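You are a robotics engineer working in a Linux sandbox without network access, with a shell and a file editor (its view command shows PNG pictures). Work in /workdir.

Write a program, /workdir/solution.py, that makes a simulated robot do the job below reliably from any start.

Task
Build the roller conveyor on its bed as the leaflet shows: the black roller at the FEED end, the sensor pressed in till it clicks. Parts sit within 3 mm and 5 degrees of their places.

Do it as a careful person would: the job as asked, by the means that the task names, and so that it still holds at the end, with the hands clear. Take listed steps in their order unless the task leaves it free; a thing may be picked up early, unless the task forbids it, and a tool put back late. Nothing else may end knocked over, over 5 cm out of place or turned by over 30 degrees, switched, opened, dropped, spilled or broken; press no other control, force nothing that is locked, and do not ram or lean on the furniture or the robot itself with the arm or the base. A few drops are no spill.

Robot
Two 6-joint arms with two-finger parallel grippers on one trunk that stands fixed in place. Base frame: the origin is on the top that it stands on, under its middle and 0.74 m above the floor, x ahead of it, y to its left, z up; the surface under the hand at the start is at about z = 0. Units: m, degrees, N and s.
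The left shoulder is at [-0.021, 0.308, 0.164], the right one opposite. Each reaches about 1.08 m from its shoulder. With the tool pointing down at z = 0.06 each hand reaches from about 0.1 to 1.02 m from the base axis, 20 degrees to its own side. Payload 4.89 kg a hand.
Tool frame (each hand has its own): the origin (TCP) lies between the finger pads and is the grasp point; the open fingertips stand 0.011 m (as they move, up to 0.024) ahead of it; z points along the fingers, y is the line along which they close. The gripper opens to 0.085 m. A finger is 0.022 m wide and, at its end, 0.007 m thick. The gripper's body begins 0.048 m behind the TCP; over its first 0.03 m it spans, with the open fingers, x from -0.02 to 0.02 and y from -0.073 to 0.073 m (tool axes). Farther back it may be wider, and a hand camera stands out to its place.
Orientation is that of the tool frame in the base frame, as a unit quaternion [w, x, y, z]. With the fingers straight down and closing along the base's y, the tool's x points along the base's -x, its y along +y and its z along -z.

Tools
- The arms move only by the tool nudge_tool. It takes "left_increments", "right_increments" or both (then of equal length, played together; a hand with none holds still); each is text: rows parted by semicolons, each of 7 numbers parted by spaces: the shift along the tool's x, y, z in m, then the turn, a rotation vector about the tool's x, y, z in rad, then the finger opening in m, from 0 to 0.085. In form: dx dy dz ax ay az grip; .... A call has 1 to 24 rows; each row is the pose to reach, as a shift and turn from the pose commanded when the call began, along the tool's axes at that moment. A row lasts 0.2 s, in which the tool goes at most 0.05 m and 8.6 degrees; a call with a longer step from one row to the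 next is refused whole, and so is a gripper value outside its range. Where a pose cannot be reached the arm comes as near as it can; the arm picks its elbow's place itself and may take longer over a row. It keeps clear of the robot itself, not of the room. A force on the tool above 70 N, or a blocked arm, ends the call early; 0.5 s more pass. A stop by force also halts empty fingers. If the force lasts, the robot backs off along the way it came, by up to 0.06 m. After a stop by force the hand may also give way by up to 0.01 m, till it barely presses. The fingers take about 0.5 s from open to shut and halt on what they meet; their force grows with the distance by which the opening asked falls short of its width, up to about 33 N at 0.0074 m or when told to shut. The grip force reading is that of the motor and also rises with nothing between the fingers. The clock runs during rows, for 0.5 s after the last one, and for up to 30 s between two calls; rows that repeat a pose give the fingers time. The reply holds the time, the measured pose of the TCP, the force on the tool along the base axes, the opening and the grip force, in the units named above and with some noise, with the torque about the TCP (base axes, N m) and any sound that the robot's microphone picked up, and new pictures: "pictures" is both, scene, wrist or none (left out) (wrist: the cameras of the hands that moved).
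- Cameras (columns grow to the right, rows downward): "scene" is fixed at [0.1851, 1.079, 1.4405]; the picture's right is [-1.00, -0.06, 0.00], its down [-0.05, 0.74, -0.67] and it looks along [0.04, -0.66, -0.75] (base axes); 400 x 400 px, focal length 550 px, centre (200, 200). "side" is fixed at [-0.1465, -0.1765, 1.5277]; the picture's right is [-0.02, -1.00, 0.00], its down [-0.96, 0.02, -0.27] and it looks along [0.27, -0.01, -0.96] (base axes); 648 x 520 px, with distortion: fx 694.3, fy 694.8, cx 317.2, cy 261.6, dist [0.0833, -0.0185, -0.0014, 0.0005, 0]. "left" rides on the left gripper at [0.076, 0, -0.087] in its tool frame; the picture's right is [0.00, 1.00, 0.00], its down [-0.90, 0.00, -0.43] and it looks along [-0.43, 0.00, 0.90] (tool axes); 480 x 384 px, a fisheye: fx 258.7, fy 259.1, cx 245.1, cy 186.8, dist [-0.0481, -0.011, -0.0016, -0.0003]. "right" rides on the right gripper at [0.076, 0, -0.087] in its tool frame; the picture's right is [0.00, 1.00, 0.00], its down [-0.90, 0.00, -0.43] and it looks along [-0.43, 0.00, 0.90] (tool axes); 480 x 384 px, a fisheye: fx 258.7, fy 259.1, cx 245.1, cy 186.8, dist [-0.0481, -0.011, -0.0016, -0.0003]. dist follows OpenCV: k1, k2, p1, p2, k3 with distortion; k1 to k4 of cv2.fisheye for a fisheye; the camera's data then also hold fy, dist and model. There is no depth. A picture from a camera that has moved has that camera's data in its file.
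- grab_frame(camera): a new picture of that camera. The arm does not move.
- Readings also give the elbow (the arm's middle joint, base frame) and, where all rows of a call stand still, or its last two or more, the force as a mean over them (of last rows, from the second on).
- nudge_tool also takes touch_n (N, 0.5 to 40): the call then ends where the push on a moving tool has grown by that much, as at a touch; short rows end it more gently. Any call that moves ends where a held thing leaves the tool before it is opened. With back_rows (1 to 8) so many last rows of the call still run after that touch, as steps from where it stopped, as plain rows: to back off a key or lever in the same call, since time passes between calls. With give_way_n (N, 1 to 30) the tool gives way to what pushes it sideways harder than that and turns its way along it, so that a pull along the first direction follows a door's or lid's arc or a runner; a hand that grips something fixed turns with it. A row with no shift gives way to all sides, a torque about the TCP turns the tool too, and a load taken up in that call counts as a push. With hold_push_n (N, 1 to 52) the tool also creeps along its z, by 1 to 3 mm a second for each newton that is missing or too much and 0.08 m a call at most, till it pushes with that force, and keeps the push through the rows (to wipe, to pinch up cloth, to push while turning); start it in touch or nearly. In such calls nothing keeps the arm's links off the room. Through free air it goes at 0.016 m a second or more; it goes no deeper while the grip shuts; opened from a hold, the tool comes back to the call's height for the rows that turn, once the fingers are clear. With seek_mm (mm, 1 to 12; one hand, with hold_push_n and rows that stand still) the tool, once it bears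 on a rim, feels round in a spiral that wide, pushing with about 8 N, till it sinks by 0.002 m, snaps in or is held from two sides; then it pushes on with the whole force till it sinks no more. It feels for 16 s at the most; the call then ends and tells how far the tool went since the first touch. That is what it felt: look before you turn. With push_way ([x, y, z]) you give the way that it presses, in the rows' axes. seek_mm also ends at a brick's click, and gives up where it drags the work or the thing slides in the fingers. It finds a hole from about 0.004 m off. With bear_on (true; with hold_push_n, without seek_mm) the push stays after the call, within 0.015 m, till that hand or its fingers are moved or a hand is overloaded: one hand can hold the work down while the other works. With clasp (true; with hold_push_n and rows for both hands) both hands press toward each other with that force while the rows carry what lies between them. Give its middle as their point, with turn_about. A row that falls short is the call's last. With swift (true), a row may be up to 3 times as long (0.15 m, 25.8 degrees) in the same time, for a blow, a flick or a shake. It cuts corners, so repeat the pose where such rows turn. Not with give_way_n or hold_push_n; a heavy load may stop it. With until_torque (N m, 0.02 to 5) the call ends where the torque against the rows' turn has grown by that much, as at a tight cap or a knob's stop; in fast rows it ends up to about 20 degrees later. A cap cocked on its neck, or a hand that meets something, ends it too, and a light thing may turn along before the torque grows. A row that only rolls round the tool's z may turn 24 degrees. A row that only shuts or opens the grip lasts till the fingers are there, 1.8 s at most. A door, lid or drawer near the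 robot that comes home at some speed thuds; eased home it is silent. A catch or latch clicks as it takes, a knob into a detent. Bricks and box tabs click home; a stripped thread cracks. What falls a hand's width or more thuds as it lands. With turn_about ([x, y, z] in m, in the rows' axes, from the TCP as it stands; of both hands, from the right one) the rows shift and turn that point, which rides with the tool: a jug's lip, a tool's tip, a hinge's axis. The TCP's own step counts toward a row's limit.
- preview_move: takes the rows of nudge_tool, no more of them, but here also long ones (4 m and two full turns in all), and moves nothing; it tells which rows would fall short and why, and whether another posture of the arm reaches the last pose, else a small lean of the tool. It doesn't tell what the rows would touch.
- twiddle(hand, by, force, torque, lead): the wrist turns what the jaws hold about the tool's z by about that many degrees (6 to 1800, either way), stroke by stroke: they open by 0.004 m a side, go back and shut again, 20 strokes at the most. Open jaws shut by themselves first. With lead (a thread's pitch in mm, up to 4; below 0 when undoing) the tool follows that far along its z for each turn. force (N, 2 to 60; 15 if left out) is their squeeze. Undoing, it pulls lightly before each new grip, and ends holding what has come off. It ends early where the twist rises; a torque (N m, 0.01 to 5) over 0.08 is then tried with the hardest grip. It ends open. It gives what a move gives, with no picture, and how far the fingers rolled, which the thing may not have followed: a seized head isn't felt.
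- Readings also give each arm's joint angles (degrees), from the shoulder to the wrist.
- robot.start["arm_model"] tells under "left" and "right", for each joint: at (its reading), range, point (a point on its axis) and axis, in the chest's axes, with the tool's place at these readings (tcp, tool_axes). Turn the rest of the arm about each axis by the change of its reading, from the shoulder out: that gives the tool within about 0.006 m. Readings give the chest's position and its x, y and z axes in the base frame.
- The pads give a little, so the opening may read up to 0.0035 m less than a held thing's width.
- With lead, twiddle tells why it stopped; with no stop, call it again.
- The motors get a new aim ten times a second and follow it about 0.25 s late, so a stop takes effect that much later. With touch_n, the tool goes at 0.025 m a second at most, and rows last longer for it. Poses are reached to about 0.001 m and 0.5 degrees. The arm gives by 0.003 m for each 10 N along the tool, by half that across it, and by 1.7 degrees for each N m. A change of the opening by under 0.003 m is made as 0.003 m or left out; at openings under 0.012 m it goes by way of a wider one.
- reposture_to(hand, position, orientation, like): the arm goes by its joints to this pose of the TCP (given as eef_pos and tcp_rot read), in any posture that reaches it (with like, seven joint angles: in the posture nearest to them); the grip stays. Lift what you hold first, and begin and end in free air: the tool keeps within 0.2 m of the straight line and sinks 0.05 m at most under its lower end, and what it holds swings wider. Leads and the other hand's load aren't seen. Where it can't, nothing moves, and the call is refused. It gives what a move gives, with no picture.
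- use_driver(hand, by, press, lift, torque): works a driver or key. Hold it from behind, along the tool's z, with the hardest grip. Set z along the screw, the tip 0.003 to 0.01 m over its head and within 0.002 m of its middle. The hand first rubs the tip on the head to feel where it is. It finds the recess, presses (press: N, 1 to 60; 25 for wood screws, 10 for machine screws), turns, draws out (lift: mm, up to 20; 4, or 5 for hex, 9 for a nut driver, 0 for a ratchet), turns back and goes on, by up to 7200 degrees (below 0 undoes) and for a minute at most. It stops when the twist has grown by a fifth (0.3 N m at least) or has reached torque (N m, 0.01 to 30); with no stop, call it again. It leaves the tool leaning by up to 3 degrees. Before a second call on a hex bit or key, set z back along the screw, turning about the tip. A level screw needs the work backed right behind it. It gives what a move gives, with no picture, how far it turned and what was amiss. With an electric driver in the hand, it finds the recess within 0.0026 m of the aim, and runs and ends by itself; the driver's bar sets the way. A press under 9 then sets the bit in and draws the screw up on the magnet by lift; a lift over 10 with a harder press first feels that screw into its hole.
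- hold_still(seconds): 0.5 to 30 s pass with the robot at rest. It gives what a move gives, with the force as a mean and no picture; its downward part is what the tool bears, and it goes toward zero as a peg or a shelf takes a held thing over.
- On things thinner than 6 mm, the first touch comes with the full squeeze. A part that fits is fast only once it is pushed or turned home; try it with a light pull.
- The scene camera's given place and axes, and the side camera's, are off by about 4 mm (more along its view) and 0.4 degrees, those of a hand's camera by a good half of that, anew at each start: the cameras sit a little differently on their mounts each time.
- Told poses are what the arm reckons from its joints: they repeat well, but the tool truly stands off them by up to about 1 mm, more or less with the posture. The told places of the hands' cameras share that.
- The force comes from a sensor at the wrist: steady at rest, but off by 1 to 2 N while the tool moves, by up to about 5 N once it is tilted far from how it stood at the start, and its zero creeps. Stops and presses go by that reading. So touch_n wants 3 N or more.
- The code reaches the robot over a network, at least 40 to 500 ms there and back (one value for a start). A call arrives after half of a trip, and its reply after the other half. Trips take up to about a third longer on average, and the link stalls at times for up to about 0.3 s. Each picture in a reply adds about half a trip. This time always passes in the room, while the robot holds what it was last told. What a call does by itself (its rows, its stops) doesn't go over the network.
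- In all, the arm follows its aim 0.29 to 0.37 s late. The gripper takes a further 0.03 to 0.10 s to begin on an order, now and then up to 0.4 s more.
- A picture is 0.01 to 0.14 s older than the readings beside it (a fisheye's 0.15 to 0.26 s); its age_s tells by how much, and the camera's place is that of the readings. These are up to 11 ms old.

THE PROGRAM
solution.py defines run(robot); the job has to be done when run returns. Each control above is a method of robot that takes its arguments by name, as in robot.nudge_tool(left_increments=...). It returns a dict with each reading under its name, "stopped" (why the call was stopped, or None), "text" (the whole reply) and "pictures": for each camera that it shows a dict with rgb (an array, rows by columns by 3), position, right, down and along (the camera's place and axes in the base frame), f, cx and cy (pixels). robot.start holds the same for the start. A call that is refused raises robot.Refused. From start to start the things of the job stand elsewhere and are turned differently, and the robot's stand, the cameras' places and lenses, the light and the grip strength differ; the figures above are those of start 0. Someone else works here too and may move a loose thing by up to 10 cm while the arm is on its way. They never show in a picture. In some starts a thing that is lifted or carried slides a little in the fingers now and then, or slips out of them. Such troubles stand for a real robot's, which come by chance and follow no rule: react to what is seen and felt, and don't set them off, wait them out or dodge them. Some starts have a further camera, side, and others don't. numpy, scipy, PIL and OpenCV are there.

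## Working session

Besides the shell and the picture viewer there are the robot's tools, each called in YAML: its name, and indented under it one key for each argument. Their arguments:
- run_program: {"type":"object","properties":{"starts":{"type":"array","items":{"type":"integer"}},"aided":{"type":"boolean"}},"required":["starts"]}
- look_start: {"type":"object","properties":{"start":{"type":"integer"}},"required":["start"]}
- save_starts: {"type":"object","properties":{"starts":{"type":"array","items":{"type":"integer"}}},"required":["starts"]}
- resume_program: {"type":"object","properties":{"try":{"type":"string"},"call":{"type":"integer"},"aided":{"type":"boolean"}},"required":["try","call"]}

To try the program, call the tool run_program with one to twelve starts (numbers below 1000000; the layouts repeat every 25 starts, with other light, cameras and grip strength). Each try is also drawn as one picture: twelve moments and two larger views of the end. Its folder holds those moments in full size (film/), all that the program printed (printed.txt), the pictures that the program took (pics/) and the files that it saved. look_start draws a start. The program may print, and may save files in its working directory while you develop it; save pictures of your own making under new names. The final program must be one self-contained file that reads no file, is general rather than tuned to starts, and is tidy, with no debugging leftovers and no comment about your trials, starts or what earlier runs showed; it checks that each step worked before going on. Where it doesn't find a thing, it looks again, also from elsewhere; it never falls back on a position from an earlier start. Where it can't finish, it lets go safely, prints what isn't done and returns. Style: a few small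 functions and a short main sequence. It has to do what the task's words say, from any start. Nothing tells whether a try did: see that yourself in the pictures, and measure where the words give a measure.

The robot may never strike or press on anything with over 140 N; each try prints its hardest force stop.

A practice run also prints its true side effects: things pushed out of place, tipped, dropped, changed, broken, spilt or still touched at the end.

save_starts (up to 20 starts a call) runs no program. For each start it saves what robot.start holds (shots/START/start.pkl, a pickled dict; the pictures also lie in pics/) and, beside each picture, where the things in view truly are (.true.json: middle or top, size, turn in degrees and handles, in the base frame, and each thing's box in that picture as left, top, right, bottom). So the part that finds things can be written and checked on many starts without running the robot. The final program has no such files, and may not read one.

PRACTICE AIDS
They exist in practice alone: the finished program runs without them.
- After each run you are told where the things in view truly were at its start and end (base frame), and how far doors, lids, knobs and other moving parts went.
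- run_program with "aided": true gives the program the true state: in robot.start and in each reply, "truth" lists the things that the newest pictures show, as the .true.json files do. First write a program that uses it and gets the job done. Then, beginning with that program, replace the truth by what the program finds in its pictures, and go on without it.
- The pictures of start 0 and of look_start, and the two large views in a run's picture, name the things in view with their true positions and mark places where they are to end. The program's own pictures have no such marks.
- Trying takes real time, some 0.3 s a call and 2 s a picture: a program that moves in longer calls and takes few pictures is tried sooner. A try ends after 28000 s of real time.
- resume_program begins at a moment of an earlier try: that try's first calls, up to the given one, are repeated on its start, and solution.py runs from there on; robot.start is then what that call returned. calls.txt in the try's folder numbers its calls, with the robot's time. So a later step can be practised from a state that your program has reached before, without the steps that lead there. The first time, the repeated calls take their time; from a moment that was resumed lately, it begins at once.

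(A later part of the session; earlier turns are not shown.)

```bash
cd /workdir && cat src/a_geometry.py src/b_parts.py src/c_arm.py
```

```text
"""Builds the roller conveyor on its bed, in the leaflet's order.

The hand cameras find and measure every part with its 3-D model. Each part is picked, measured
again in the fingers, lowered into its seat under a force guard, released and checked.
Lengths are in metres unless a table says millimetres; poses are 4 x 4 matrices.
"""
import bisect
import functools
import itertools
from dataclasses import dataclass, field

import cv2
import numpy as np
from scipy.spatial.transform import Rotation

MM = 0.001
UP = np.array([0.0, 0.0, 1.0])


class Setback(Exception):
    """A step did not work out; the part in hand is looked for and tried again."""


def log(*args):  # dev
    print(*[round(float(a), 4) if isinstance(a, (float, np.floating)) else a for a in args], flush=True)  # dev


def show(pose_a, pose_b):  # dev
    return np.round(offset(pose_a, pose_b) * [1000, 1000, 1000, 57.3, 57.3, 57.3], 1).tolist()  # dev


# ---------------------------------------------------------------- geometry

def shift(x=0.0, y=0.0, z=0.0):
    pose = np.eye(4)
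    pose[:3, 3] = x, y, z
    return pose


def twist(vector):
    """The pose for a shift and a rotation vector."""
    pose = shift(*vector[:3])
    pose[:3, :3] = Rotation.from_rotvec(vector[3:]).as_matrix()
    return pose


def turn(axis, degrees):
    return twist(np.radians(degrees) * np.eye(6)["xyz".index(axis) + 3])


def inverse(pose):
    back = np.eye(4)
    back[:3, :3] = pose[:3, :3].T
    back[:3, 3] = -pose[:3, :3].T @ pose[:3, 3]
    return back


def offset(start, goal):
    """Shift and rotation vector from one pose to another, in the first one's axes."""
    step = inverse(start) @ goal
    return np.r_[step[:3, 3], Rotation.from_matrix(step[:3, :3]).as_rotvec()]


def apply(pose, points):
    return np.asarray(points) @ pose[:3, :3].T + pose[:3, 3]


def unit(vectors):
    return vectors / (np.linalg.norm(vectors, axis=-1, keepdims=True) + 1e-12)


def lean(pose):
    """Degrees between a tool's fingers and straight down."""
    return np.degrees(np.arccos(np.clip(-pose[2, 2], -1, 1)))


def heading_of(pose):
    """Degrees from the base's x axis to the pose's, seen from above."""
    return np.degrees(np.arctan2(pose[1, 0], pose[0, 0]))


def pose_error(start, goal):
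    """Distance in metres and angle in degrees between two poses."""
    step = offset(start, goal)
    return np.linalg.norm(step[:3]), np.degrees(np.linalg.norm(step[3:]))


class Solids:
    """A set of boxes, each with a pose, half sizes and a rounding radius added all round."""

    def __init__(self, poses=(), halves=(), radii=()):
        self.poses = np.reshape(poses, (-1, 4, 4))
        self.halves = np.reshape(halves, (-1, 3))
        self.radii = np.reshape(radii, -1)

    def __add__(self, other):
        return Solids(np.concatenate([self.poses, other.poses]),
                      np.concatenate([self.halves, other.halves]),
                      np.concatenate([self.radii, other.radii]))

    def __iter__(self):
        return zip(self.poses, self.halves, self.radii)

    def at(self, pose):
        return Solids(pose @ self.poses, self.halves, self.radii)

    def grown(self, margin):
        return Solids(self.poses, self.halves, self.radii + margin)

    def distance(self, points):
        """Signed distance from each point to the nearest solid."""
        nearest = np.full(np.shape(points)[:-1], 1.0)
        for solid in self:
            nearest = np.minimum(nearest, box_distance(points, *solid))
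        return nearest

    def gap(self, clouds, room, enough=0.04):
        """For each cloud of spheres with radii room, its gap to the solids, as far as it is under enough."""
        low, high = clouds.min(1) - room.max() - enough, clouds.max(1) + room.max() + enough
        extent = np.einsum("nij,nj->ni", np.abs(self.poses[:, :3, :3]), self.halves) + self.radii[:, None]
        middles = self.poses[:, :3, 3]
        close = np.all(((middles + extent)[:, None] > low) & ((middles - extent)[:, None] < high), axis=2)
        gaps = np.full(len(clouds), enough)
        for solid, rows in zip(self, close):
            if rows.any():
                gaps[rows] = np.minimum(gaps[rows], (box_distance(clouds[rows], *solid) - room).min(1))
        return gaps

    def above(self, height):
        """The solids whose middles are higher than that."""
        keep = self.poses[:, 2, 3] > height
        return Solids(self.poses[keep], self.halves[keep], self.radii[keep])

    def hides(self, eye, points):
        """Whether a solid stands between the eye and each point."""
        hidden = np.zeros(len(points), bool)
        rays, middles = unit(points - eye), self.poses[:, :3, 3] - eye
        bounds = np.linalg.norm(self.halves, axis=1) + self.radii * 1.8
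        aimed = np.sum(middles ** 2, axis=1)[:, None] - np.maximum(middles @ rays.T, 0) ** 2 < bounds[:, None] ** 2
        for (pose, half, radius), rows in zip(self, aimed):
            if rows.any():
                start, way = (points[rows] - pose[:3, 3]) @ pose[:3, :3], (eye - points[rows]) @ pose[:3, :3] + 1e-12
                hidden[rows] |= (passes_rod(start, way, half[0], radius - 0.3 * MM) if radius > half[1:].max()
                                 else passes_box(start, way, half + radius - 0.15 * MM))
        return hidden

    def skin(self, spacing):
        """Points on the faces of the boxes, and the rounding radius of each."""
        points, radii = [], []
        for pose, half, radius in self:
            ticks = [np.linspace(-h, h, int(np.ceil(2 * h / spacing)) + 1) for h in half]
            lattice = np.stack(np.meshgrid(*ticks), -1).reshape(-1, 3)
            lattice = lattice[np.any(np.abs(lattice) > half - 1e-9, axis=1)]
            points.append(apply(pose, lattice))
            radii.append(np.full(len(lattice), radius))
        return np.concatenate(points), np.concatenate(radii)

    def shell(self, spacing):
        """Points on the outside of the solids."""
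        points = []
        for pose, half, radius in self:
            box = Solids([pose], [half + [radius / 2, radius, radius] if radius > 0 else half + radius], [0])
            local = apply(inverse(pose), box.skin(spacing)[0])
            if radius > 0:
                local[:, 1:] *= radius / np.maximum(np.hypot(*local[:, 1:].T), radius)[:, None]
            points.append(apply(pose, local))
        return np.concatenate(points)


def box_distance(points, pose, half, radius):
    x, y, z = (np.abs(points @ pose[:3, k] - pose[:3, 3] @ pose[:3, k]) - half[k] for k in range(3))
    outside = np.sqrt(np.maximum(x, 0) ** 2 + np.maximum(y, 0) ** 2 + np.maximum(z, 0) ** 2)
    return outside + np.minimum(np.maximum(np.maximum(x, y), z), 0) - radius


def passes_box(start, way, half):
    """Whether the segments from start along way cut a box round the origin."""
    one, two = ((-half - start) / way).T, ((half - start) / way).T
    return functools.reduce(np.maximum, np.minimum(one, two), 0) < functools.reduce(np.minimum, np.maximum(one, two), 1)


def passes_rod(start, way, half_length, radius):
    """Whether the segments from start along way cut a rod that lies on the x axis."""
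    square = np.sum(way[:, 1:] ** 2, axis=1)
    middle = -np.sum(start[:, 1:] * way[:, 1:], axis=1) / square
    miss = np.sum((start[:, 1:] + middle[:, None] * way[:, 1:]) ** 2, axis=1)
    half_chord = np.sqrt(np.maximum(radius ** 2 - miss, 0) / square)
    ends = (np.array([[-1], [1]]) * (half_length + radius / 2) - start[:, 0]) / way[:, 0]
    enter = np.maximum(np.maximum(middle - half_chord, ends.min(0)), 0)
    return enter < np.minimum(np.minimum(middle + half_chord, ends.max(0)), 1)


def blocks(*spans):
    """Boxes from (x0, x1, y0, y1, z0, z1) in millimetres."""
    spans = np.sort(np.reshape(spans, (-1, 3, 2)) * MM, axis=2)
    return Solids([shift(*middle) for middle in spans.mean(2)],
                  np.diff(spans, axis=2) / 2, np.zeros(len(spans)))


def rod(start, end, radius):
    """A capsule between two points."""
    start, end = np.asarray(start, float), np.asarray(end, float)
    along = unit(end - start)
    across = unit(np.cross(along, np.eye(3)[np.argmin(np.abs(along))]))
    pose = shift(*(start + end) / 2)
    pose[:3, :3] = np.c_[along, across, np.cross(along, across)]
    return Solids([pose], [np.linalg.norm(end - start) / 2, 0, 0], [radius])


def joined(solids):
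    return sum(solids, Solids())
from c_arm import *


# ---------------------------------------------------------------- the parts (tables in millimetres)

CELL = 3 * MM
HOLDER_HEIGHT = 18 * MM


@dataclass(eq=False)
class Kind:
    """A sort of part: its shape, how it can lie, and where it can be pinched."""
    name: str
    colour: str
    solids: Solids
    rests: list         # poses in which it lies on the table, each with the height to look for it at
    twins: list = ()    # turns after which it fits its seat just as well
    pinches: list = ()  # point between the pads, closing axis, width, depths past the point, and cost
    entry: float = 0.0  # how far it slides into its seat
    marks: Solids = None
    lookalikes: list = ()  # turns about its middle after which it looks much the same from afar

    @property
    def length(self):
        return np.ptp(self.core, axis=0).max()

    @property
    def least_share(self):
        """How much of its surface must show its colour; fixtures and grey parts are told by their edges."""
        return 0.0 if self.marks else 0.25 if self.colour in ("silver", "white") else 0.6

    def edges(self):
        """Points along the outer edges of its boxes, and their directions."""
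        solids = self.solids + (self.marks or Solids())
        spacing = np.clip(solids.halves.max() / 30, 1.5 * MM, 6 * MM)
        points, ways = [np.zeros((0, 3))], [np.zeros((0, 3))]
        for (pose, half, radius), axis in itertools.product(solids, range(3)):
            count = int(max(2 * half[axis] / spacing, min(half[axis] / MM, 5)) + 0.5) * (radius == 0)
            along, one, two = np.roll(np.eye(3), -axis, axis=0)
            line = np.outer((np.arange(count) + 0.5) / max(count, 1) * 2 - 1, along * half * 0.95)
            for a, b in itertools.product((-1, 1), repeat=2):
                edge = line + (a * one + b * two) * half
                filled = sum(solids.distance(apply(pose, edge + (c * one + d * two) * 0.2 * MM)) < 0
                             for c, d in itertools.product((-1, 1), repeat=2))
                points.append(apply(pose, edge[filled == 1]))
                ways.append(np.tile(pose[:3, axis], (len(points[-1]), 1)))
        return np.concatenate(points), np.concatenate(ways)

    def outline(self, eye):
        """Its edges, together with the contours of its round bodies as seen from an eye."""
        lines = [self.edges]
        for pose, half, radius in self.solids:
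            if radius:
                points, ways = rod_contour(apply(inverse(pose), eye), half[0] + radius / 2, radius)
                lines.append((apply(pose, points), ways @ pose[:3, :3].T))
        return [np.concatenate(column) for column in zip(*lines)]

    def core(self):
        """Points just under its surface."""
        points = self.solids.grown(-1.5 * MM).shell(np.clip(self.solids.halves.max() / 15, 3 * MM, 8 * MM))
        return points[self.solids.distance(points) < -MM]

    def section(self, pose, height):
        """A template of its cut at a height: positive on the part, negative in a band round it."""
        points = level_grid(np.linalg.norm(apply(pose, self.core)[:, :2], axis=1).max() + 0.015, height)
        distance = self.solids.at(pose).distance(points)
        inside = np.clip(0.5 - distance / CELL, 0, 1)
        band = (distance > 1.5 * MM) & (distance < 11 * MM)
        return np.float32(inside / inside.sum() - band / band.sum())

    def grasps(self):
        """Each way to hold it: a cost, the tool's pose in the part's axes, and the width."""
        headings = {"x": turn("z", 90), "y": np.eye(4), "z": turn("x", 90)}
        return [(cost + 0.25 * rank, shift(*np.multiply(point, MM)) @ headings[axis] @ turn("y", angle) @ flip
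                 @ shift(z=depth * MM - fingertip(width * MM)), width * MM)
                for point, axis, width, depths, cost in self.pinches for rank, depth in enumerate(depths)
                for angle in range(0, 360, 15) for flip in HALF_TURN]

    def templates(self):
        """For each way to lie: the pose, and a template for each of some heights."""
        return [(pose, {height * MM: self.section(pose, height * MM)}) for pose, height in self.rests]


def level_grid(reach, height):
    """A square of points round the z axis, rows along y and columns along x."""
    size = int(reach / CELL)
    y, x = np.mgrid[-size:size + 1, -size:size + 1] * CELL
    return np.stack([x, y, np.full_like(x, height)], -1)


def rod_contour(eye, half_length, radius):
    """The two sides and the two rims of a cylinder on the x axis, and their directions."""
    facing = np.arctan2(eye[2], eye[1])
    spread = np.arccos(min(radius / np.hypot(*eye[1:]), 1))
    stations = np.arange(MM - half_length, half_length, 2 * MM)
    rim = np.arange(0, 2 * np.pi, 2 * MM / radius)
    angles = np.r_[np.repeat([facing - spread, facing + spread], len(stations)), rim, rim]
    x = np.r_[stations, stations, np.repeat([-half_length, half_length], len(rim))]
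    ways = np.c_[0 * x, -np.sin(angles), np.cos(angles)]
    ways[:2 * len(stations)] = 1, 0, 0
    return np.c_[x, radius * np.cos(angles), radius * np.sin(angles)], ways


def socket(x, y, half_x, half_y, low, high, wall):
    """Four walls round a hole."""
    return blocks(*[span for s in (-1, 1) for span in (
        (x + s * half_x, x + s * (half_x - wall), y - half_y, y + half_y, low, high),
        (x - half_x + wall, x + half_x - wall, y + s * half_y, y + s * (half_y - wall), low, high))])


def cylinder(half_length, radius):
    """A capsule along x that stands for a cylinder: half of each round end counts toward its length."""
    return Solids([np.eye(4)], [(half_length - radius / 2) * MM, 0, 0], [radius * MM])


def lying(axis, degrees, lift):
    return shift(z=lift * MM) @ turn(axis, degrees)


NOTCHES = (-100, -60, -20, 20, 60, 100)
HALF_TURN = [np.eye(4), turn("z", 180)]
SOCKETS = (joined(socket(x, y, 14, 9, 12, 24, 3) for x in (-90, 90) for y in (-40, 40))
           + joined(socket(40, y, 13, 9, 12, 24, 3) for y in (-68, 68)) + socket(145, 0, 11, 24, 12, 24, 3))
BED = Kind("bed", "black", SOCKETS, [(np.eye(4), 20)], marks=blocks((-160, 160, -85, 85, 0, 12)))

TEETH = list(itertools.pairwise((-131.5, *NOTCHES, 131.5)))
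FRAME = Kind(
    "side frame", "blue",
    blocks((-128, 128, -5, 5, 14, 36), (-100, -80, -5, 5, 0, 14), (80, 100, -5, 5, 0, 14),
           *[(a + 3.5, b - 3.5, -5, 5, 36, 47) for a, b in TEETH],
           *[(max(a + 5.5, -128) - 2 * (a < -130), b - 5.5 + 2 * (b > 130), -5, 5, 47, 50) for a, b in TEETH],
           (-120.5, -115.5, -2.5, 2.5, 50, 62), (115.5, 120.5, -2.5, 2.5, 50, 62)),
    rests=[(shift(z=8 * MM), 42), (lying("x", 90, 5), 8)], twins=HALF_TURN, entry=12 * MM,
    pinches=[((x, 0, 36), "y", 10, (24, 14, 6), abs(x) / 30) for x in (0, -40, 40, -80, 80)]
    + [((x, 0, 32), "z", 36, (3, 1), 0) for x in (-60, 60)])

ROLLER_SHAPE = cylinder(32.8, 12) + cylinder(44.7, 2.5)
BLACK_ROLLER, SILVER_ROLLER = (Kind(
    f"{colour} roller", colour, ROLLER_SHAPE, rests=[(shift(z=15 * MM), 15)], twins=HALF_TURN, entry=13 * MM,
    pinches=[((0, 0, 0), "y", 24, (9, 6, 3, 0), 0)] + [((x, 0, 0), "y", 24, (5, 1), 1) for x in (-14, 14)])
    for colour in ("black", "silver"))

RAIL = Kind(
    "guide rail", "yellow",
    blocks((-112, 112, -6, 6, 0, 16)) + joined(socket(x, 0, 8, 6, 0, 16, 2.75) for x in (-118, 118)),
    rests=[(np.eye(4), 13), (lying("x", 90, 6), 10)], twins=HALF_TURN, entry=12 * MM,
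    pinches=[((x, 0, 8), "y", 12, (5, 2, -1), abs(x) / 30) for x in (0, -40, 40, -80, 80)]
    + [((x, 0, 8), "z", 16, (4, 1), abs(x) / 60) for x in (-60, 60, -90, 90)],
    lookalikes=[turn("x", 90)])

END_STOP = Kind(
    "end stop", "red", blocks((-6, 6, -28, 28, 16, 72), (-6, 6, -20, 20, 0, 16)),
    rests=[(shift(z=8 * MM), 70), (lying("y", 90, 6), 10)], twins=HALF_TURN, entry=12 * MM,
    pinches=[((0, 0, 58), "x", 12, (20, 12, 6), 0)] + [((0, 0, z), "y", 56, (4, 2), 2) for z in (48, 58)])

ARCH = Kind(
    "sensor arch", "orange",
    blocks((-9, 9, -73, -63, 0, 100), (-9, 9, 63, 73, 0, 100), (-16, 16, -73, 73, 100, 108))
    + socket(0, 0, 16, 16, 108, 116, 3.5),
    rests=[(shift(z=2 * MM), 107), (lying("y", 90, 14), 18)], twins=HALF_TURN, entry=12 * MM,
    pinches=[((0, 0, 108), "x", 32, (10, 5), 0)] + [((0, y, 104), "x", 32, (9,), 1) for y in (-40, 40)]
    + [((0, y, z), "y", 10, (8, 4), 2) for y in (-68, 68) for z in (60, 72, 82)])

SENSOR = Kind(
    "sensor", "white", blocks((-12, 12, -12, 12, -15, 15)),
    rests=[(lying("y", 90, 12), 21)], twins=[turn("z", angle) for angle in (0, 90, 180, 270)], entry=8 * MM,
    pinches=[((0, 0, z), axis, 24, (8, 4, 0), (z - 2) / 20) for z in (2, 5.5, 8) for axis in "xy"],
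    lookalikes=[turn("x", 90), turn("y", 90)])

SHEET = turn("x", 62)
PRINTS = blocks((35, 165, 10, 82, -4, 4), (-150, -50, 28, 72, -4, 4), (-185, -120, 112, 145, -4, 4),
                (-98, -48, 112, 150, -4, 4), (15, 80, 112, 145, -4, 4), (102, 175, 98, 118, -4, 4)).at(SHEET)
LEAFLET = Kind("leaflet", "ink", blocks((-210, 210, 0, 300, -3, 0)).at(SHEET), [],
               marks=blocks((35, 165, 10, 82, 0, 0.5)).at(SHEET))


def leaflet_templates():
    """The pictures on the lower part of the sheet, and the paper between them."""
    grids = [level_grid(0.24, height * MM) for height in (6, 20, 35, 50, 65, 80, 95, 110, 125, 145)]
    sheet = np.array([np.abs(LEAFLET.solids.distance(points)) < CELL for points in grids])
    ink = sheet & np.array([PRINTS.distance(points) < 0 for points in grids])
    weights = np.float32(ink / ink.sum() - (sheet & ~ink) / (sheet & ~ink).sum())
    return [(np.eye(4), {points[0, 0, 2]: template for points, template in zip(grids, weights)})]


LEAFLET.templates = leaflet_templates()
from a_geometry import *


# ---------------------------------------------------------------- the arms

UPPER_ARM, FOREARM, SIDE_STEP, WRIST, HAND = 0.425, 0.392, 0.134, 0.1, 0.242
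WIDE_OPEN = 0.085
MAST = (rod((-0.005, 0, 0.1), (-0.18, 0, 0.78), 0.03) + rod((0, 0, 0), (0, 0, 0.06), 0.05)
        + blocks((-90, 85, -35, 35, 45, 90), (-260, -50, -110, 110, 780, 960)))
# A posture is: heading, shoulder, elbow, the tool's pitch and side tilt, and its roll.
POSTURE_RANGE = np.radians([[-160, -90, 14, -100, -72, -166], [160, 105, 158, 100, 72, 166]])
LINK_RADII = np.array([0.06, 0.06, 0.05, 0.055, 0.038, 0.04, 0.04, 0.04])
LINK_BEADS = (3, 4, 14, 4, 14, 5, 5, 6)


def fingertip(opening):
    """How far the fingertips stand ahead of the TCP."""
    swing = 0.0376 - (WIDE_OPEN - opening) / 2
    return np.sqrt(0.05715 ** 2 - swing ** 2) - 0.0325


def finger_solids(opening):
    face, tip = opening / 2 / MM, fingertip(opening) / MM
    return blocks(*[span for s in (-1, 1) for span in (
        (-11, 11, s * face, s * (face + 7), tip - 38, tip),
        (-8, 8, s * (face + 7), s * (face + 13.5), tip - 38, tip - 6))])


def hand_solids(opening):
    """The gripper behind its fingers: linkage, palm, the camera and the box opposite it."""
    face, tip = opening / 2 / MM, fingertip(opening) / MM
    spans = [span for s in (-1, 1) for span in (
        (-19.5, 19.5, s * face, s * (face + 16), -48, tip - 38),
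        (-15, 15, s * (face + 16), s * (face + 38), -48, tip - 42),
        (-15, 15, s * 42, s * max(66, face + 34), -92, -34))]
    return blocks(*spans, (-20, 20, -42, 42, -98, -48), (-56, -31, -17, 17, -120, -81),
                  (37, 98, -15, 15, -126, -98), (62, 98, -15, 15, -98, -81))


@functools.cache
def hand_points(opening):
    """Points on the gripper, and the room that each needs."""
    fingers = finger_solids(opening).skin(0.0075)[0]
    body = hand_solids(opening).skin(0.022)[0]
    return np.r_[fingers, body], np.r_[np.zeros(len(fingers)), np.full(len(body), 0.004)]


class Linkage:
    """Kinematics and outline of one arm, kept to its elbow-up, wrist-out postures."""

    def __init__(self, shoulder):
        self.shoulder = np.array(shoulder)
        self.mirror = np.sign(shoulder[1])
        self.foot = rod(self.shoulder * [1, 1, 0], self.shoulder * [1, 1, 0.2], 0.076)

    def forward(self, postures):
        """Tool poses, and the two ends of each link's capsule."""
        heading, lift, bend, pitch, tilt, roll = np.atleast_2d(postures).T[..., None]
        out = np.cos(heading) * [1, 0, 0] + np.sin(heading) * [0, 1, 0]
        side = self.mirror * np.cross(out, UP)
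        upper = np.sin(lift) * out + np.cos(lift) * UP
        fore = np.sin(lift + bend) * out + np.cos(lift + bend) * UP
        ahead = np.cos(pitch) * out - np.sin(pitch) * UP
        z = np.cos(tilt) * self.mirror * np.cross(ahead, side) + np.sin(tilt) * side
        x = -np.cos(roll) * ahead + np.sin(roll) * np.cross(z, ahead)
        root = self.shoulder + 0 * out
        elbow = root + UPPER_ARM * upper
        wrist = elbow + FOREARM * fore
        knuckle = wrist + SIDE_STEP * side
        hub = knuckle + WRIST * ahead
        tools = np.tile(np.eye(4), (len(z), 1, 1))
        tools[:, :3] = np.stack([x, np.cross(z, x), z, hub + HAND * z], -1)
        links = np.array([
            (root - 0.1 * UP, root + 0.02 * UP),
            (root + 0.038 * side, root + 0.158 * side),
            (root + 0.138 * side, root + 0.138 * side + 0.4 * upper),
            (elbow + 0.027 * side, elbow + 0.147 * side),
            (elbow + 0.007 * side, wrist + 0.007 * side),
            (wrist - 0.013 * side, knuckle - 0.007 * side),
            (knuckle - 0.01 * ahead, hub + 0.01 * ahead),
            (hub - 0.02 * z, hub + 0.12 * z)])
        return tools, links

    def tool(self, posture):
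        return self.forward(posture)[0][0]

    def solve(self, tool, strict=True):
        """The posture that puts the tool at a pose; if strict, None where it is out of range."""
        x, z = tool[:3, 0], tool[:3, 2]
        hub = tool[:3, 3] - HAND * z - self.shoulder
        radius = np.hypot(*hub[:2])
        if strict and radius < SIDE_STEP + 0.015:
            return None
        heading = np.arctan2(hub[1], hub[0]) + self.mirror * np.arcsin(min(SIDE_STEP / radius, 1))
        out = np.array([np.cos(heading), np.sin(heading), 0])
        pitch = np.arctan2(-z @ out, -z[2])
        ahead = np.cos(pitch) * out - np.sin(pitch) * UP
        wrist = hub - WRIST * ahead
        reach, height = wrist @ out, wrist[2]
        cosine = (reach ** 2 + height ** 2 - UPPER_ARM ** 2 - FOREARM ** 2) / (2 * UPPER_ARM * FOREARM)
        bend = np.arccos(np.clip(cosine, -1, 1))
        lift = np.arctan2(reach, height) - np.arctan2(FOREARM * np.sin(bend),
                                                      UPPER_ARM + FOREARM * np.cos(bend))
        tilt = np.arcsin(np.clip(self.mirror * z @ np.cross(out, UP), -1, 1))
        roll = np.arctan2(x @ np.cross(z, ahead), -x @ ahead)
        posture = np.array([heading, lift, bend, pitch, tilt, roll])
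        within = np.all((POSTURE_RANGE[0] < posture) & (posture < POSTURE_RANGE[1]))
        return posture if within or not strict else None

    def solids(self, posture, opening):
        tools, links = self.forward(posture)
        return (joined(rod(*ends[:, 0], radius) for ends, radius in zip(links, LINK_RADII))
                + self.foot + (hand_solids(opening) + finger_solids(opening)).at(tools[0]))

    def self_gap(self, links, beads, hand, room):
        """For each posture, the gap from the wrist and hand to the rest of the arm."""
        first = sum(LINK_BEADS[:5])
        points = np.concatenate([beads[:, first:], hand], axis=1)
        room = np.r_[np.repeat(LINK_RADII, LINK_BEADS)[first:], room]
        gap = (self.foot.distance(points) - room).min(1)
        for index in (0, 1, 2, 4):
            skip = sum(LINK_BEADS[5:7]) if index == 4 else 0
            start, end = links[index][:, :, None]
            way, rest = end - start, points[:, skip:] - start
            share = np.clip(np.sum(rest * way, -1) / np.sum(way * way, -1), 0, 1)
            distance = np.linalg.norm(rest - share[..., None] * way, axis=-1)
            gap = np.minimum(gap, (distance - room[skip:]).min(1) - LINK_RADII[index])
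        return gap


def link_beads(links):
    """Sphere centres strung along the links, for each posture."""
    return np.concatenate([np.linspace(*ends, count, axis=1) for ends, count in zip(links, LINK_BEADS)], axis=1)
```

```bash
cd /workdir && cat src/d_motion.py src/e_vision.py
```

```text
from c_arm import *


LINK_FLOOR = 0.04   # the links stay this high, clear of the parts' holders
ARM_MARGIN = 0.016  # the robot keeps its arms this much farther apart than it keeps an arm from itself


class Slipped(Setback):
    """The part left the fingers."""


def between(start, goal, count):
    """Poses along the straight way from one pose to another, without the first."""
    step = offset(start, goal)
    return [start @ twist(step * k / count) for k in range(1, count + 1)]


def densify(waypoints):
    """Postures along straight joint moves through the waypoints."""
    legs = [np.linspace(a, b, int(np.abs((b - a) * [1.6, 1.6, 1.2, 0.8, 0.8, 0.4]).max() / 0.035) + 2)[1:]
            for a, b in itertools.pairwise(waypoints)]
    return np.concatenate([waypoints[:1], *legs])


def rows_along(tools, stride=0.04):
    """Poses along a path, spaced for the robot's rows and eased at both ends."""
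    errors = np.array([pose_error(a, b) for a, b in itertools.pairwise(tools)])
    clock = np.r_[0, np.cumsum(np.maximum(errors[:, 0] / stride, errors[:, 1] / 7.5) + 1e-6)]
    pace = np.ones(int(np.ceil(clock[-1])) + 2)
    pace[[0, -1]] = 0.5
    rows = []
    for time in np.cumsum(pace) / pace.sum() * clock[-1]:
        k = min(np.searchsorted(clock, time), len(clock) - 1) - 1
        share = (time - clock[k]) / (clock[k + 1] - clock[k])
        rows.append(tools[k] @ twist(offset(tools[k], tools[k + 1]) * share))
    return rows


class Arm(Linkage):
    """One arm: its readings, its moves and its camera."""

    def __init__(self, robot, side):
        super().__init__(np.add(robot.start["arm_model"][side]["point"][0], robot.start["chest position"]))
        self.robot, self.side = robot, side
        self.other = None
        self.grip = WIDE_OPEN
        self.load, self.held, self.origin = None, 0.0, None
        self.sounds = []
        self.camera_error = np.eye(4)
        self.white = np.median(robot.start["pictures"][side]["rgb"][40:200, 120:360], axis=(0, 1)) * 1.2
        self.read(robot.start)
        self.mount = inverse(self.pose) @ told_pose(robot.start["pictures"][side])

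    def read(self, reply):
        w, x, y, z = reply[self.side + "_tcp_rot"]
        self.pose = shift(*reply[self.side + "_eef_pos"])
        self.pose[:3, :3] = Rotation.from_quat([x, y, z, w]).as_matrix()
        self.opening = reply[self.side + "_grip_width"]
        self.force = np.array(reply[self.side + "_ft_force"])
        self.torque = np.array(reply[self.side + "_wrist_torque"])
        self.sounds += [line for line in reply["text"].split("\n") if line.startswith("heard")]

    @property
    def posture(self):
        return self.solve(self.pose, strict=False)

    @property
    def lost_load(self):
        return self.load is not None and self.opening < self.held - 0.004

    def body(self, posture=None):
        posture = self.posture if posture is None else posture
        return self.solids(posture, self.opening)

    def rows(self, poses):
        """The poses as the robot's rows; past half a turn the rotation vectors run on without a jump."""
        steps = np.array([offset(self.pose, pose) for pose in poses])
        for last, step in itertools.pairwise(steps[:, 3:]):
            step[:] = min(step, step - 2 * np.pi * unit(step), key=lambda vector: np.linalg.norm(vector - last))
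        return {self.side + "_increments": ";".join(" ".join(f"{v:.5f}" for v in (*step, self.grip)) for step in steps)}

    def nudge(self, poses, **guards):
        """One call of the robot; tells why it stopped early, or None."""
        reply = self.robot.nudge_tool(**self.rows(poses), **guards)
        self.read(reply)
        self.other.read(reply)
        if reply["stopped"] and "as was asked" not in reply["stopped"]:  # dev
            log("    STOP", self.side, reply["stopped"][:200], self.pose[:3, 3], self.opening)  # dev
        for line in reply["text"].split("\n"):  # dev
            if "heard" in line or "leant" in line or "struck" in line or "out of reach" in line:  # dev
                log("    NOTE", line)  # dev
        for arm in self, self.other:
            if arm.lost_load:
                raise Slipped(f"the {arm.load.kind.name} slipped out of the fingers")
        return reply["stopped"]

    def follow(self, poses, **guards):
        """Runs through the poses and settles; tells why it stopped early, or None."""
        poses = [*poses, poses[-1], poses[-1]]
        size = int(np.ceil(len(poses) / np.ceil(len(poses) / 24)))
        for first in range(0, len(poses), size):
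            batch = poses[first:first + size]
            stopped = self.nudge(batch, **guards)
            if stopped:
                return stopped
            if pose_error(self.pose, batch[-1])[0] > 0.012:
                return "fell short"
            if first + size < len(poses):
                self.pose = batch[-1]
        return None

    def glide(self, goal, stride=0.025, **guards):
        """A straight move."""
        return self.follow(rows_along([self.pose, goal], stride), **guards)

    def press(self, force, **guards):
        """Bears straight down with a force."""
        return self.nudge([self.pose] * 8, hold_push_n=force, push_way=(-self.pose[2, :3]).tolist(), **guards)

        self.grip = float(np.clip(opening, 0, WIDE_OPEN))
        self.follow([self.pose] * 2)

    def objection(self, poses):
        """Asks the robot whether it would follow a path from where it stands; tells why not, or None."""
        picks = np.unique(np.linspace(0, len(poses) - 1, 24).round().astype(int))
        try:
            text = self.robot.preview_move(**self.rows([poses[k] for k in picks]))["text"]
        except self.robot.Refused as refusal:
            return str(refusal)
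        if "fall short" in text:  # dev
            log("    preview:", text[:160])  # dev
        return text if "fall short" in text else None

    def gaps(self, postures, obstacles, opening, load=None, other=None):
        """For each posture, the gaps to the robot itself, with the other arm's body if given, and to the obstacles."""
        tools, links = self.forward(postures)
        points, room = hand_points(round(opening, 3))
        if load is not None:
            extra, extra_room = load.skin(0.02)
            points, room = np.r_[points, extra], np.r_[room, extra_room]
        hand = points @ tools[:, :3, :3].transpose(0, 2, 1) + tools[:, None, :3, 3]
        beads, first = link_beads(links), LINK_BEADS[0]
        radii = np.repeat(LINK_RADII, LINK_BEADS)[first:]
        robot = MAST + (other or Solids()).grown(ARM_MARGIN)
        own, free = self.self_gap(links, beads, hand, room), (beads[:, first:, 2] - radii).min(1) - LINK_FLOOR
        for points, room in (beads[:, first:], radii), (hand, room):
            own, free = np.minimum(own, robot.gap(points, room)), np.minimum(free, obstacles.gap(points, room))
        return own, free

    def raised(self, tool, height, way):
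        """The posture with the tool drawn along a way until it is at that height, or None."""
        rise = max(height - tool[2, 3], 0) / max(way[2], 0.5)
        return self.solve(shift(*way * rise) @ tool)

    def detours(self, goal, heights):
        """Lists of postures to pass on the way to a goal, the lowest and plainest first."""
        if pose_error(self.pose, goal)[0] < 0.09:
            yield []
        ends = [[self.raised(tool, height, way) for height in heights for way in (UP, -tool[:3, 2])]
                for tool in (self.pose, goal)]
        ends = [[posture for posture in end if posture is not None] for end in ends]
        pairs = sorted(itertools.product(*map(enumerate, ends)), key=lambda pair: pair[0][0] + pair[1][0])
        yield from ([first, last] for (_, first), (_, last) in pairs)
        yield []
        random = np.random.default_rng(0)
        middle = (self.posture + self.solve(goal)) / 2
        for scale in (0.15, 0.4, 0.8) * 70:
            via = np.clip(middle + random.normal(size=6) * [1, 0.7, 1, 1, 0.7, 2] * scale, *POSTURE_RANGE)
            first, last = ([end[random.integers(len(end))]] if end and random.random() < 0.8 else [] for end in ends)
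            yield [*first, via, *last]

    def route(self, goal, obstacles, then=()):
        """Tool poses of a clear way to a goal, from which the poses in then can be reached too."""
        end = self.solve(goal)
        if end is None:
            return None
        load, other = self.load and self.load.solids, self.other.body()
        own, free = self.gaps([self.posture, end], obstacles, self.opening, load, other)
        if own[1] < 0.003 or free[1] < 0.004:
            log("    route: goal blocked", own[1], free[1])  # dev
            return None
        heights, refusals = np.array([0.18, 0.28]), 0
        if load:
            hanging = max(tool[2, 3] - apply(tool, self.load.solids.shell(0.1))[:, 2].min() for tool in (self.pose, goal))
            heights = np.array([0.075, 0.11, 0.15, 0.25]) + max(hanging, 0.025)
        for vias in self.detours(goal, heights):
            path = densify([self.posture, *vias, end])
            tools = self.forward(path)[0]
            from_ends = [np.linalg.norm(tools[:, :2, 3] - tools[k, :2, 3], axis=1) * 0.25 - 0.004 for k in (0, -1)]
            needs = [np.minimum(np.minimum(gap[0] + from_ends[0], gap[1] + from_ends[1]), 0.022) for gap in (own, free)]
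            if all(np.all(gap >= need[::stride]) for stride in (5, 1) for gap, need in
                   zip(self.gaps(path[::stride], obstacles, self.opening, load, other), needs)):
                objection = self.objection([*rows_along(tools, 0.1), *then])
                if objection is None:
                    return list(tools)
                refusals += 1
                if refusals == 5 or "no clear posture" in objection:
                    break
        log("    route: none", own, free, np.degrees(self.posture).round(), np.degrees(end).round())  # dev
        return None

    def travel(self, goal, obstacles, then=()):
        """Goes to a pose round the obstacles; tells whether there was a way."""
        tools = self.route(goal, obstacles, then)
        if tools is None:
            return False
        stopped = self.follow(rows_along([self.pose, *tools[1:]], 0.028 if self.load else 0.04))
        if stopped:
            raise Setback(f"the {self.side} arm stopped on its way: {stopped}")
        return True

    def aimed(self, eye, target, heading=0.0):
        """The tool pose that puts the camera at eye, facing a target, the fingers toward a heading."""
        along = unit(np.subtract(target, eye))
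        right = unit(np.cross(turn("z", heading)[:3, 0], along))
        camera = shift(*eye)
        camera[:3, :3] = np.c_[right, np.cross(along, right), along]
        return camera @ inverse(self.mount)


def told_pose(picture):
    pose = shift(*picture["position"])
    pose[:3, :3] = Rotation.from_matrix(np.c_[picture["right"], picture["down"], picture["along"]]).as_matrix()
    return pose
from b_parts import *
from d_motion import *


# ---------------------------------------------------------------- seeing

def ramp(values, low, high):
    return np.clip((values - low) / (high - low), 0, 1)


class View:
    """A picture from a hand camera, with the pixels that the robot covers marked."""

    def __init__(self, picture, arm, blockers):
        self.arm, self.tool = arm, arm.pose
        self.centre = np.array([picture["cx"], picture["cy"]])
        self.focal = np.array([picture["f"], picture["fy"]])
        self.lens = np.r_[picture["dist"][3::-1], 1]
        self.image = cv2.GaussianBlur(picture["rgb"].astype(np.float32), (0, 0), 0.7)
        self.clear = self.uncovered(blockers)
        self.evidence = {}

    @property
    def pose(self):
        return self.tool @ self.arm.mount @ self.arm.camera_error

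    def uncovered(self, blockers):
        height, width = self.image.shape[:2]
        flat = (np.mgrid[1.5:height:4, 1.5:width:4][::-1].reshape(2, -1).T - self.centre) / self.focal
        table = np.linspace(0, 1.4, 50)
        angle = np.interp(np.hypot(*flat.T), table * np.polyval(self.lens, table ** 2), table)
        rays = np.c_[unit(flat) * np.sin(angle)[:, None], np.cos(angle)] @ self.pose[:3, :3].T
        eye = self.pose[:3, 3]
        ends = eye + rays * (eye[2] - 0.02) / np.maximum(-rays[:, 2:], 0.2)
        apart = [Solids(*solid) for solid in blockers if Solids(*solid).distance(eye) > 0.005]
        clear = (angle < 0.98) & ~joined(apart).hides(eye, ends)
        clear = cv2.erode(np.float32(clear).reshape(height // 4, -1), np.ones((3, 3)))
        return cv2.resize(clear, (width, height), interpolation=cv2.INTER_NEAREST)

    def project(self, points):
        """Pixels of points given in the camera's axes."""
        radius = np.hypot(points[..., 0], points[..., 1]) + 1e-9
        angle = np.minimum(np.arctan2(radius, points[..., 2]), 1.4)
        scale = angle * np.polyval(self.lens, angle ** 2) / radius
        return points[..., :2] * scale[..., None] * self.focal + self.centre

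    def pixels(self, points):
        return self.project(apply(inverse(self.pose), points))

    def shows(self, colour):
        """For each pixel, from 0 to 1, how much it looks like a part of that colour."""
        if colour not in self.evidence:
            self.evidence[colour] = np.float32(colour_evidence(self.image / self.arm.white, colour))
        return self.evidence[colour]


def sample(image, pixels):
    """Image values at a list or a table of pixels; zero outside."""
    if pixels.size == 0:
        return np.zeros(pixels.shape[:-1] + image.shape[2:])
    values = cv2.remap(image, np.float32(pixels if pixels.ndim == 3 else pixels[None]), None, cv2.INTER_LINEAR)
    return values if pixels.ndim == 3 else values[0]


HUES = {"blue": (229, 14, 0.3), "yellow": (49, 7, 0.4), "orange": (19, 7, 0.48), "red": (0, 7, 0.3)}


def colour_evidence(image, colour):
    hue, saturation, value = cv2.split(cv2.cvtColor(np.float32(image), cv2.COLOR_RGB2HSV))
    if colour in HUES:
        middle, width, palest = HUES[colour]
        off = np.abs((hue - middle + 180) % 360 - 180)
        return ramp(off, width + 4, width) * ramp(saturation, palest, palest + 0.12)
    grey = ramp(saturation, 0.35, 0.15)
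    return {"black": ramp(value, 0.6, 0.35) * ramp(saturation, 0.45, 0.25),
            "vivid": cv2.dilate(ramp(saturation, 0.56, 0.62), np.ones((7, 7))),
            "silver": grey * ramp(np.log(value + 0.01), -1.0, 0.7),
            "white": grey * ramp(np.log(value + 0.01), -0.4, 0.5),
            "ink": ramp(np.log(image.min(2) + 0.01), 0, -1.4)}[colour]


def find_edges(view, pixels, normals, reach, shiny):
    """How far along each normal the likeliest edge lies, and its contrast; on shiny parts hue counts most."""
    steps = np.arange(-reach - 1.5, reach + 1.51, 0.5)
    profile = sample(view.image, pixels[:, None] + steps[:, None] * normals[:, None])
    change = profile[:, 2:] - profile[:, :-2]
    if shiny:
        change = 2.5 * change - 2 * change.mean(2, keepdims=True)
    slope = np.linalg.norm(change, axis=2) / np.sqrt(profile[:, 1:-1].sum(2) + 30)
    before, peak, after = slope[:, :-2], slope[:, 1:-1], slope[:, 2:]
    steps = steps[2:-2]
    merit = np.minimum(peak, 1.5) * np.exp(-(steps / reach) ** 2) * (peak >= before) * (peak > after)
    best = np.arange(len(pixels)), merit.argmax(1)
    bend = np.minimum(before[best] - 2 * peak[best] + after[best], -1e-6)
    return steps[best[1]] + np.clip(0.25 * (before[best] - after[best]) / bend, -0.5, 0.5), peak[best] * (merit[best] > 0)


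def visible_edges(kind, view, in_camera, screens):
    """The edge points of a part that a view shows, and their directions."""
    eye = inverse(in_camera)[:3, 3]
    points, ways = kind.outline(eye)
    seen = sample(view.clear, view.project(apply(in_camera, points))) > 0.99
    seen &= np.abs(np.sum(unit(points - eye) * ways, axis=1)) < 0.97
    points, ways = points[seen], ways[seen]
    screens = screens.at(inverse(view.pose @ in_camera)) + kind.solids + (kind.marks or Solids())
    seen = ~screens.hides(eye, points)
    return points[seen], ways[seen]


def fit_edges(kind, views, in_camera, spread, screens=Solids(), reaches=(6, 4, 3, 2, 1.5, 1.5)):
    """Finds the parameters for which in_camera(parameters, view) lays the part's edges on the pictures'.

    The parameters start at zero, give or take the spread. Returns them and the share of edges found;
    of a shiny roller the ends count most, as any strip of bare table can look like its sides.
    """
    state, spread, shiny = np.zeros(len(spread)), np.asarray(spread), kind is SILVER_ROLLER
    for stage, reach in enumerate(reaches):
        if stage % 3 == 0:
            edges = [visible_edges(kind, view, in_camera(state, view), screens) for view in views]
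        slopes, misses, contrasts, telling = [], [], [], []
        for view, (points, ways) in zip(views, edges):
            if len(points) > 5:
                pose = in_camera(state, view)
                pixels = view.project(apply(pose, points))
                normals = unit(view.project(apply(pose, points + ways * 1e-4)) - pixels)[:, ::-1] * [1, -1]
                moved = np.array([apply(in_camera(state + step, view), points) for step in np.diag(spread) * 0.01])
                slopes.append(np.sum((view.project(moved) - pixels) * normals, axis=2).T * 100)
                miss, contrast = find_edges(view, pixels, normals, reach, shiny)
                misses.append(miss)
                contrasts.append(contrast)
                telling.append(np.where(shiny & (np.abs(points[:, 0]) < 0.032), 0.1, 1))
        if sum(map(len, misses)) < 20:
            return state, 0.0
        slopes, misses, contrasts, telling = map(np.concatenate, (slopes, misses, contrasts, telling))
        step = np.zeros(len(state))
        for _ in range(4):
            weights = ramp(contrasts, 0.15, 0.8) / (1 + ((misses - slopes @ step) / (0.3 * reach)) ** 2) / reach ** 2
            step = np.linalg.solve(slopes.T * weights @ slopes + np.eye(len(state)),
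                                   slopes.T * weights @ misses - state / spread)
        state = state + step * spread
    return state, np.average((np.abs(misses - slopes @ step) < 1) * ramp(contrasts, 0.15, 0.45), weights=telling)


@dataclass(eq=False)
class Thing:
    """A part, or a fixture, where it was last seen."""
    kind: Kind
    pose: np.ndarray
    support: float = 0.0            # the share of its edges that the pictures bore out
    views: list = field(default_factory=list)

    @property
    def solids(self):
        return (self.kind.solids + (self.kind.marks or Solids())).at(self.pose)

    @property
    def middle(self):
        return apply(self.pose, self.kind.core.mean(0))

    @property
    def lowest(self):
        return apply(self.pose, self.kind.core)[:, 2].min() - 1.5 * MM

    @property
    def footing(self):
        """The holder that it must be lying on, if it is off the table."""
        return blocks((-60, 60, -60, 60, -10, min(self.lowest, HOLDER_HEIGHT) / MM - 1)).at(shift(*self.middle[:2]))


class Group:
    """Things that are fitted together, as one rigid part."""
    marks = None

    def __init__(self, things):
        self.things = things
        self.solids = joined(thing.solids for thing in things)
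        self.core = np.array([thing.middle for thing in things])

    def outline(self, eye):
        lines = [(thing.pose, *thing.kind.outline(apply(inverse(thing.pose), eye))) for thing in self.things]
        return (np.concatenate([apply(pose, points) for pose, points, _ in lines]),
                np.concatenate([ways @ pose[:3, :3].T for pose, _, ways in lines]))


def plan_view(views, colour, points):
    """A colour's evidence on a level grid, averaged over the views that see each point."""
    total, weights = np.full(points.shape[:2], 0.002), np.full(points.shape[:2], 0.01)
    for view in views:
        pixels, eye = view.pixels(points), view.pose[:3, 3]
        seen, evidence = sample(view.clear, pixels), sample(view.shows(colour), pixels)
        if colour in ("silver", "white"):
            seen *= 1 - sample(view.shows("vivid"), pixels)
            disc = cv2.getStructuringElement(cv2.MORPH_ELLIPSE, (13, 13))
            evidence = np.clip(3 * cv2.morphologyEx(np.maximum(evidence, seen < 0.9), cv2.MORPH_TOPHAT, disc), 0, 1)
        weight = seen * (eye[2] / np.linalg.norm(points - eye, axis=2)) ** 4 / eye[2]
        total += weight * evidence
        weights += weight
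    return np.float32(total / weights)


def candidates(kind, views, area, lifts):
    """Poses within an area (x0, x1, y0, y1), so high off the table, at which templates match; the best first."""
    y, x = np.mgrid[area[2]:area[3]:CELL, area[0]:area[1]:CELL]
    found = []
    for (rest, templates), lift in itertools.product(kind.templates, lifts):
        plans = {height: plan_view(views, kind.colour, np.stack([x, y, np.full_like(x, height + lift)], -1))
                 for height in templates}
        size = len(next(iter(templates.values())))
        symmetric = all(np.allclose(t, t[::-1, ::-1], atol=1e-5) for t in templates.values())
        yaws = np.arange(-110, -69, 4) if kind is LEAFLET else np.arange(0, 180 if symmetric else 360, 270 / size)
        best, best_yaw = np.zeros(x.shape, np.float32), np.zeros(x.shape)
        for yaw in yaws:
            spin = cv2.getRotationMatrix2D((size // 2, size // 2), -yaw, 1)
            match = sum(cv2.filter2D(plans[height], -1, cv2.warpAffine(template, spin, (size, size)),
                                     borderType=cv2.BORDER_REPLICATE) for height, template in templates.items())
            best_yaw[match > best] = yaw
            best = np.maximum(best, match)
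        peaks = (best == cv2.dilate(best, np.ones((11, 11)))) & (best > 0.08)
        found += [(best[k], shift(x[k], y[k], lift) @ turn("z", best_yaw[k]) @ rest) for k in zip(*np.nonzero(peaks))]
    return sorted(found, key=lambda match: -match[0])


def refit(thing, views, screens=Solids(), spread=(0.005, 0.005, 0.003, 0.04, 0.04, 0.08), **options):
    """The thing with its pose fitted to the views."""
    pivot = shift(*thing.middle)
    rest = inverse(pivot) @ thing.pose
    state, support = fit_edges(thing.kind, views, lambda state, view: inverse(view.pose) @ pivot @ twist(state) @ rest,
                               spread, screens, **options)
    return Thing(thing.kind, pivot @ twist(state) @ rest, support, views)


def colour_share(thing, views, screens=Solids()):
    """How much of the thing's visible surface has its colour."""
    points = apply(thing.pose, thing.kind.core)
    values = []
    for view in views:
        pixels = view.pixels(points)
        seen = (sample(view.clear, pixels) > 0.99) & ~screens.hides(view.pose[:3, 3], points)
        values.extend(sample(view.shows(thing.kind.colour), pixels[seen]))
    return np.sum(values) / (len(values) + 5)


def nearest_views(views, point, count):
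    """The closest views that have a clear sight of the point's surroundings."""
    around = point + 0.03 * np.array([[0, 0, 0], [1, 0, 0], [-1, 0, 0], [0, 1, 0], [0, -1, 0]])
    views = [view for view in views if sample(view.clear, view.pixels(around)).mean() > 0.3]
    return sorted(views, key=lambda view: np.linalg.norm(view.pose[:3, 3] - point))[:count]


def fit_askew(guess, views, screens):
    """The best fit of a thing that may lean on something, from starts that are tilted along it and across it."""
    points = apply(guess.pose, guess.kind.core) - guess.middle
    along = np.linalg.svd(points[:, :2], full_matrices=False)[2][0]
    axes = shift(*guess.middle) @ turn("z", np.degrees(np.arctan2(along[1], along[0])))
    starts = [axes @ turn("y", pitch) @ turn("x", roll) @ inverse(axes) @ guess.pose
              for pitch in (0, -8, 8, -18, 18) for roll in ((0, -22, 22) if guess.kind.edges[0].size else (0,))]
    fits = [refit(Thing(guess.kind, pose), views, screens, (0.008, 0.008, 0.008, 0.1, 0.1, 0.1),
                  reaches=(12, 9, 7, 5, 3, 2, 1.5)) for pose in starts]
    return max(fits, key=lambda fit: fit.support + colour_share(fit, views, screens) / 2 - 10 * max(-fit.lowest, 0))


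def find(kind, count, views, area, known=Solids(), fallen=False):
    """Up to so many things of a kind that the views show apart from what is known, the surest first."""
    found, tries = [], 0
    for match, pose in candidates(kind, views, area, np.arange(0, 0.08, 0.013) if fallen else [0]):
        guess = Thing(kind, pose)
        if np.mean(known.distance(apply(pose, kind.core)) < 0) > 0.15:
            continue
        thing = (fit_askew if fallen else refit)(guess, nearest_views(views, guess.middle, 8), known)
        share = colour_share(thing, thing.views, known)
        if thing.support > 0.35 and share > kind.least_share:
            found.append((thing.support + (match if kind.colour in ("silver", "white") else share), thing))
        tries += 1
        if tries == count * len(kind.templates) + (8 if fallen else 4):
            break
    things = []
    for _, thing in sorted(found, key=lambda entry: -entry[0]):
        if all(other.solids.distance(apply(thing.pose, kind.core)).min() > 0 for other in things):
            things.append(thing)
    return things[:count]
```

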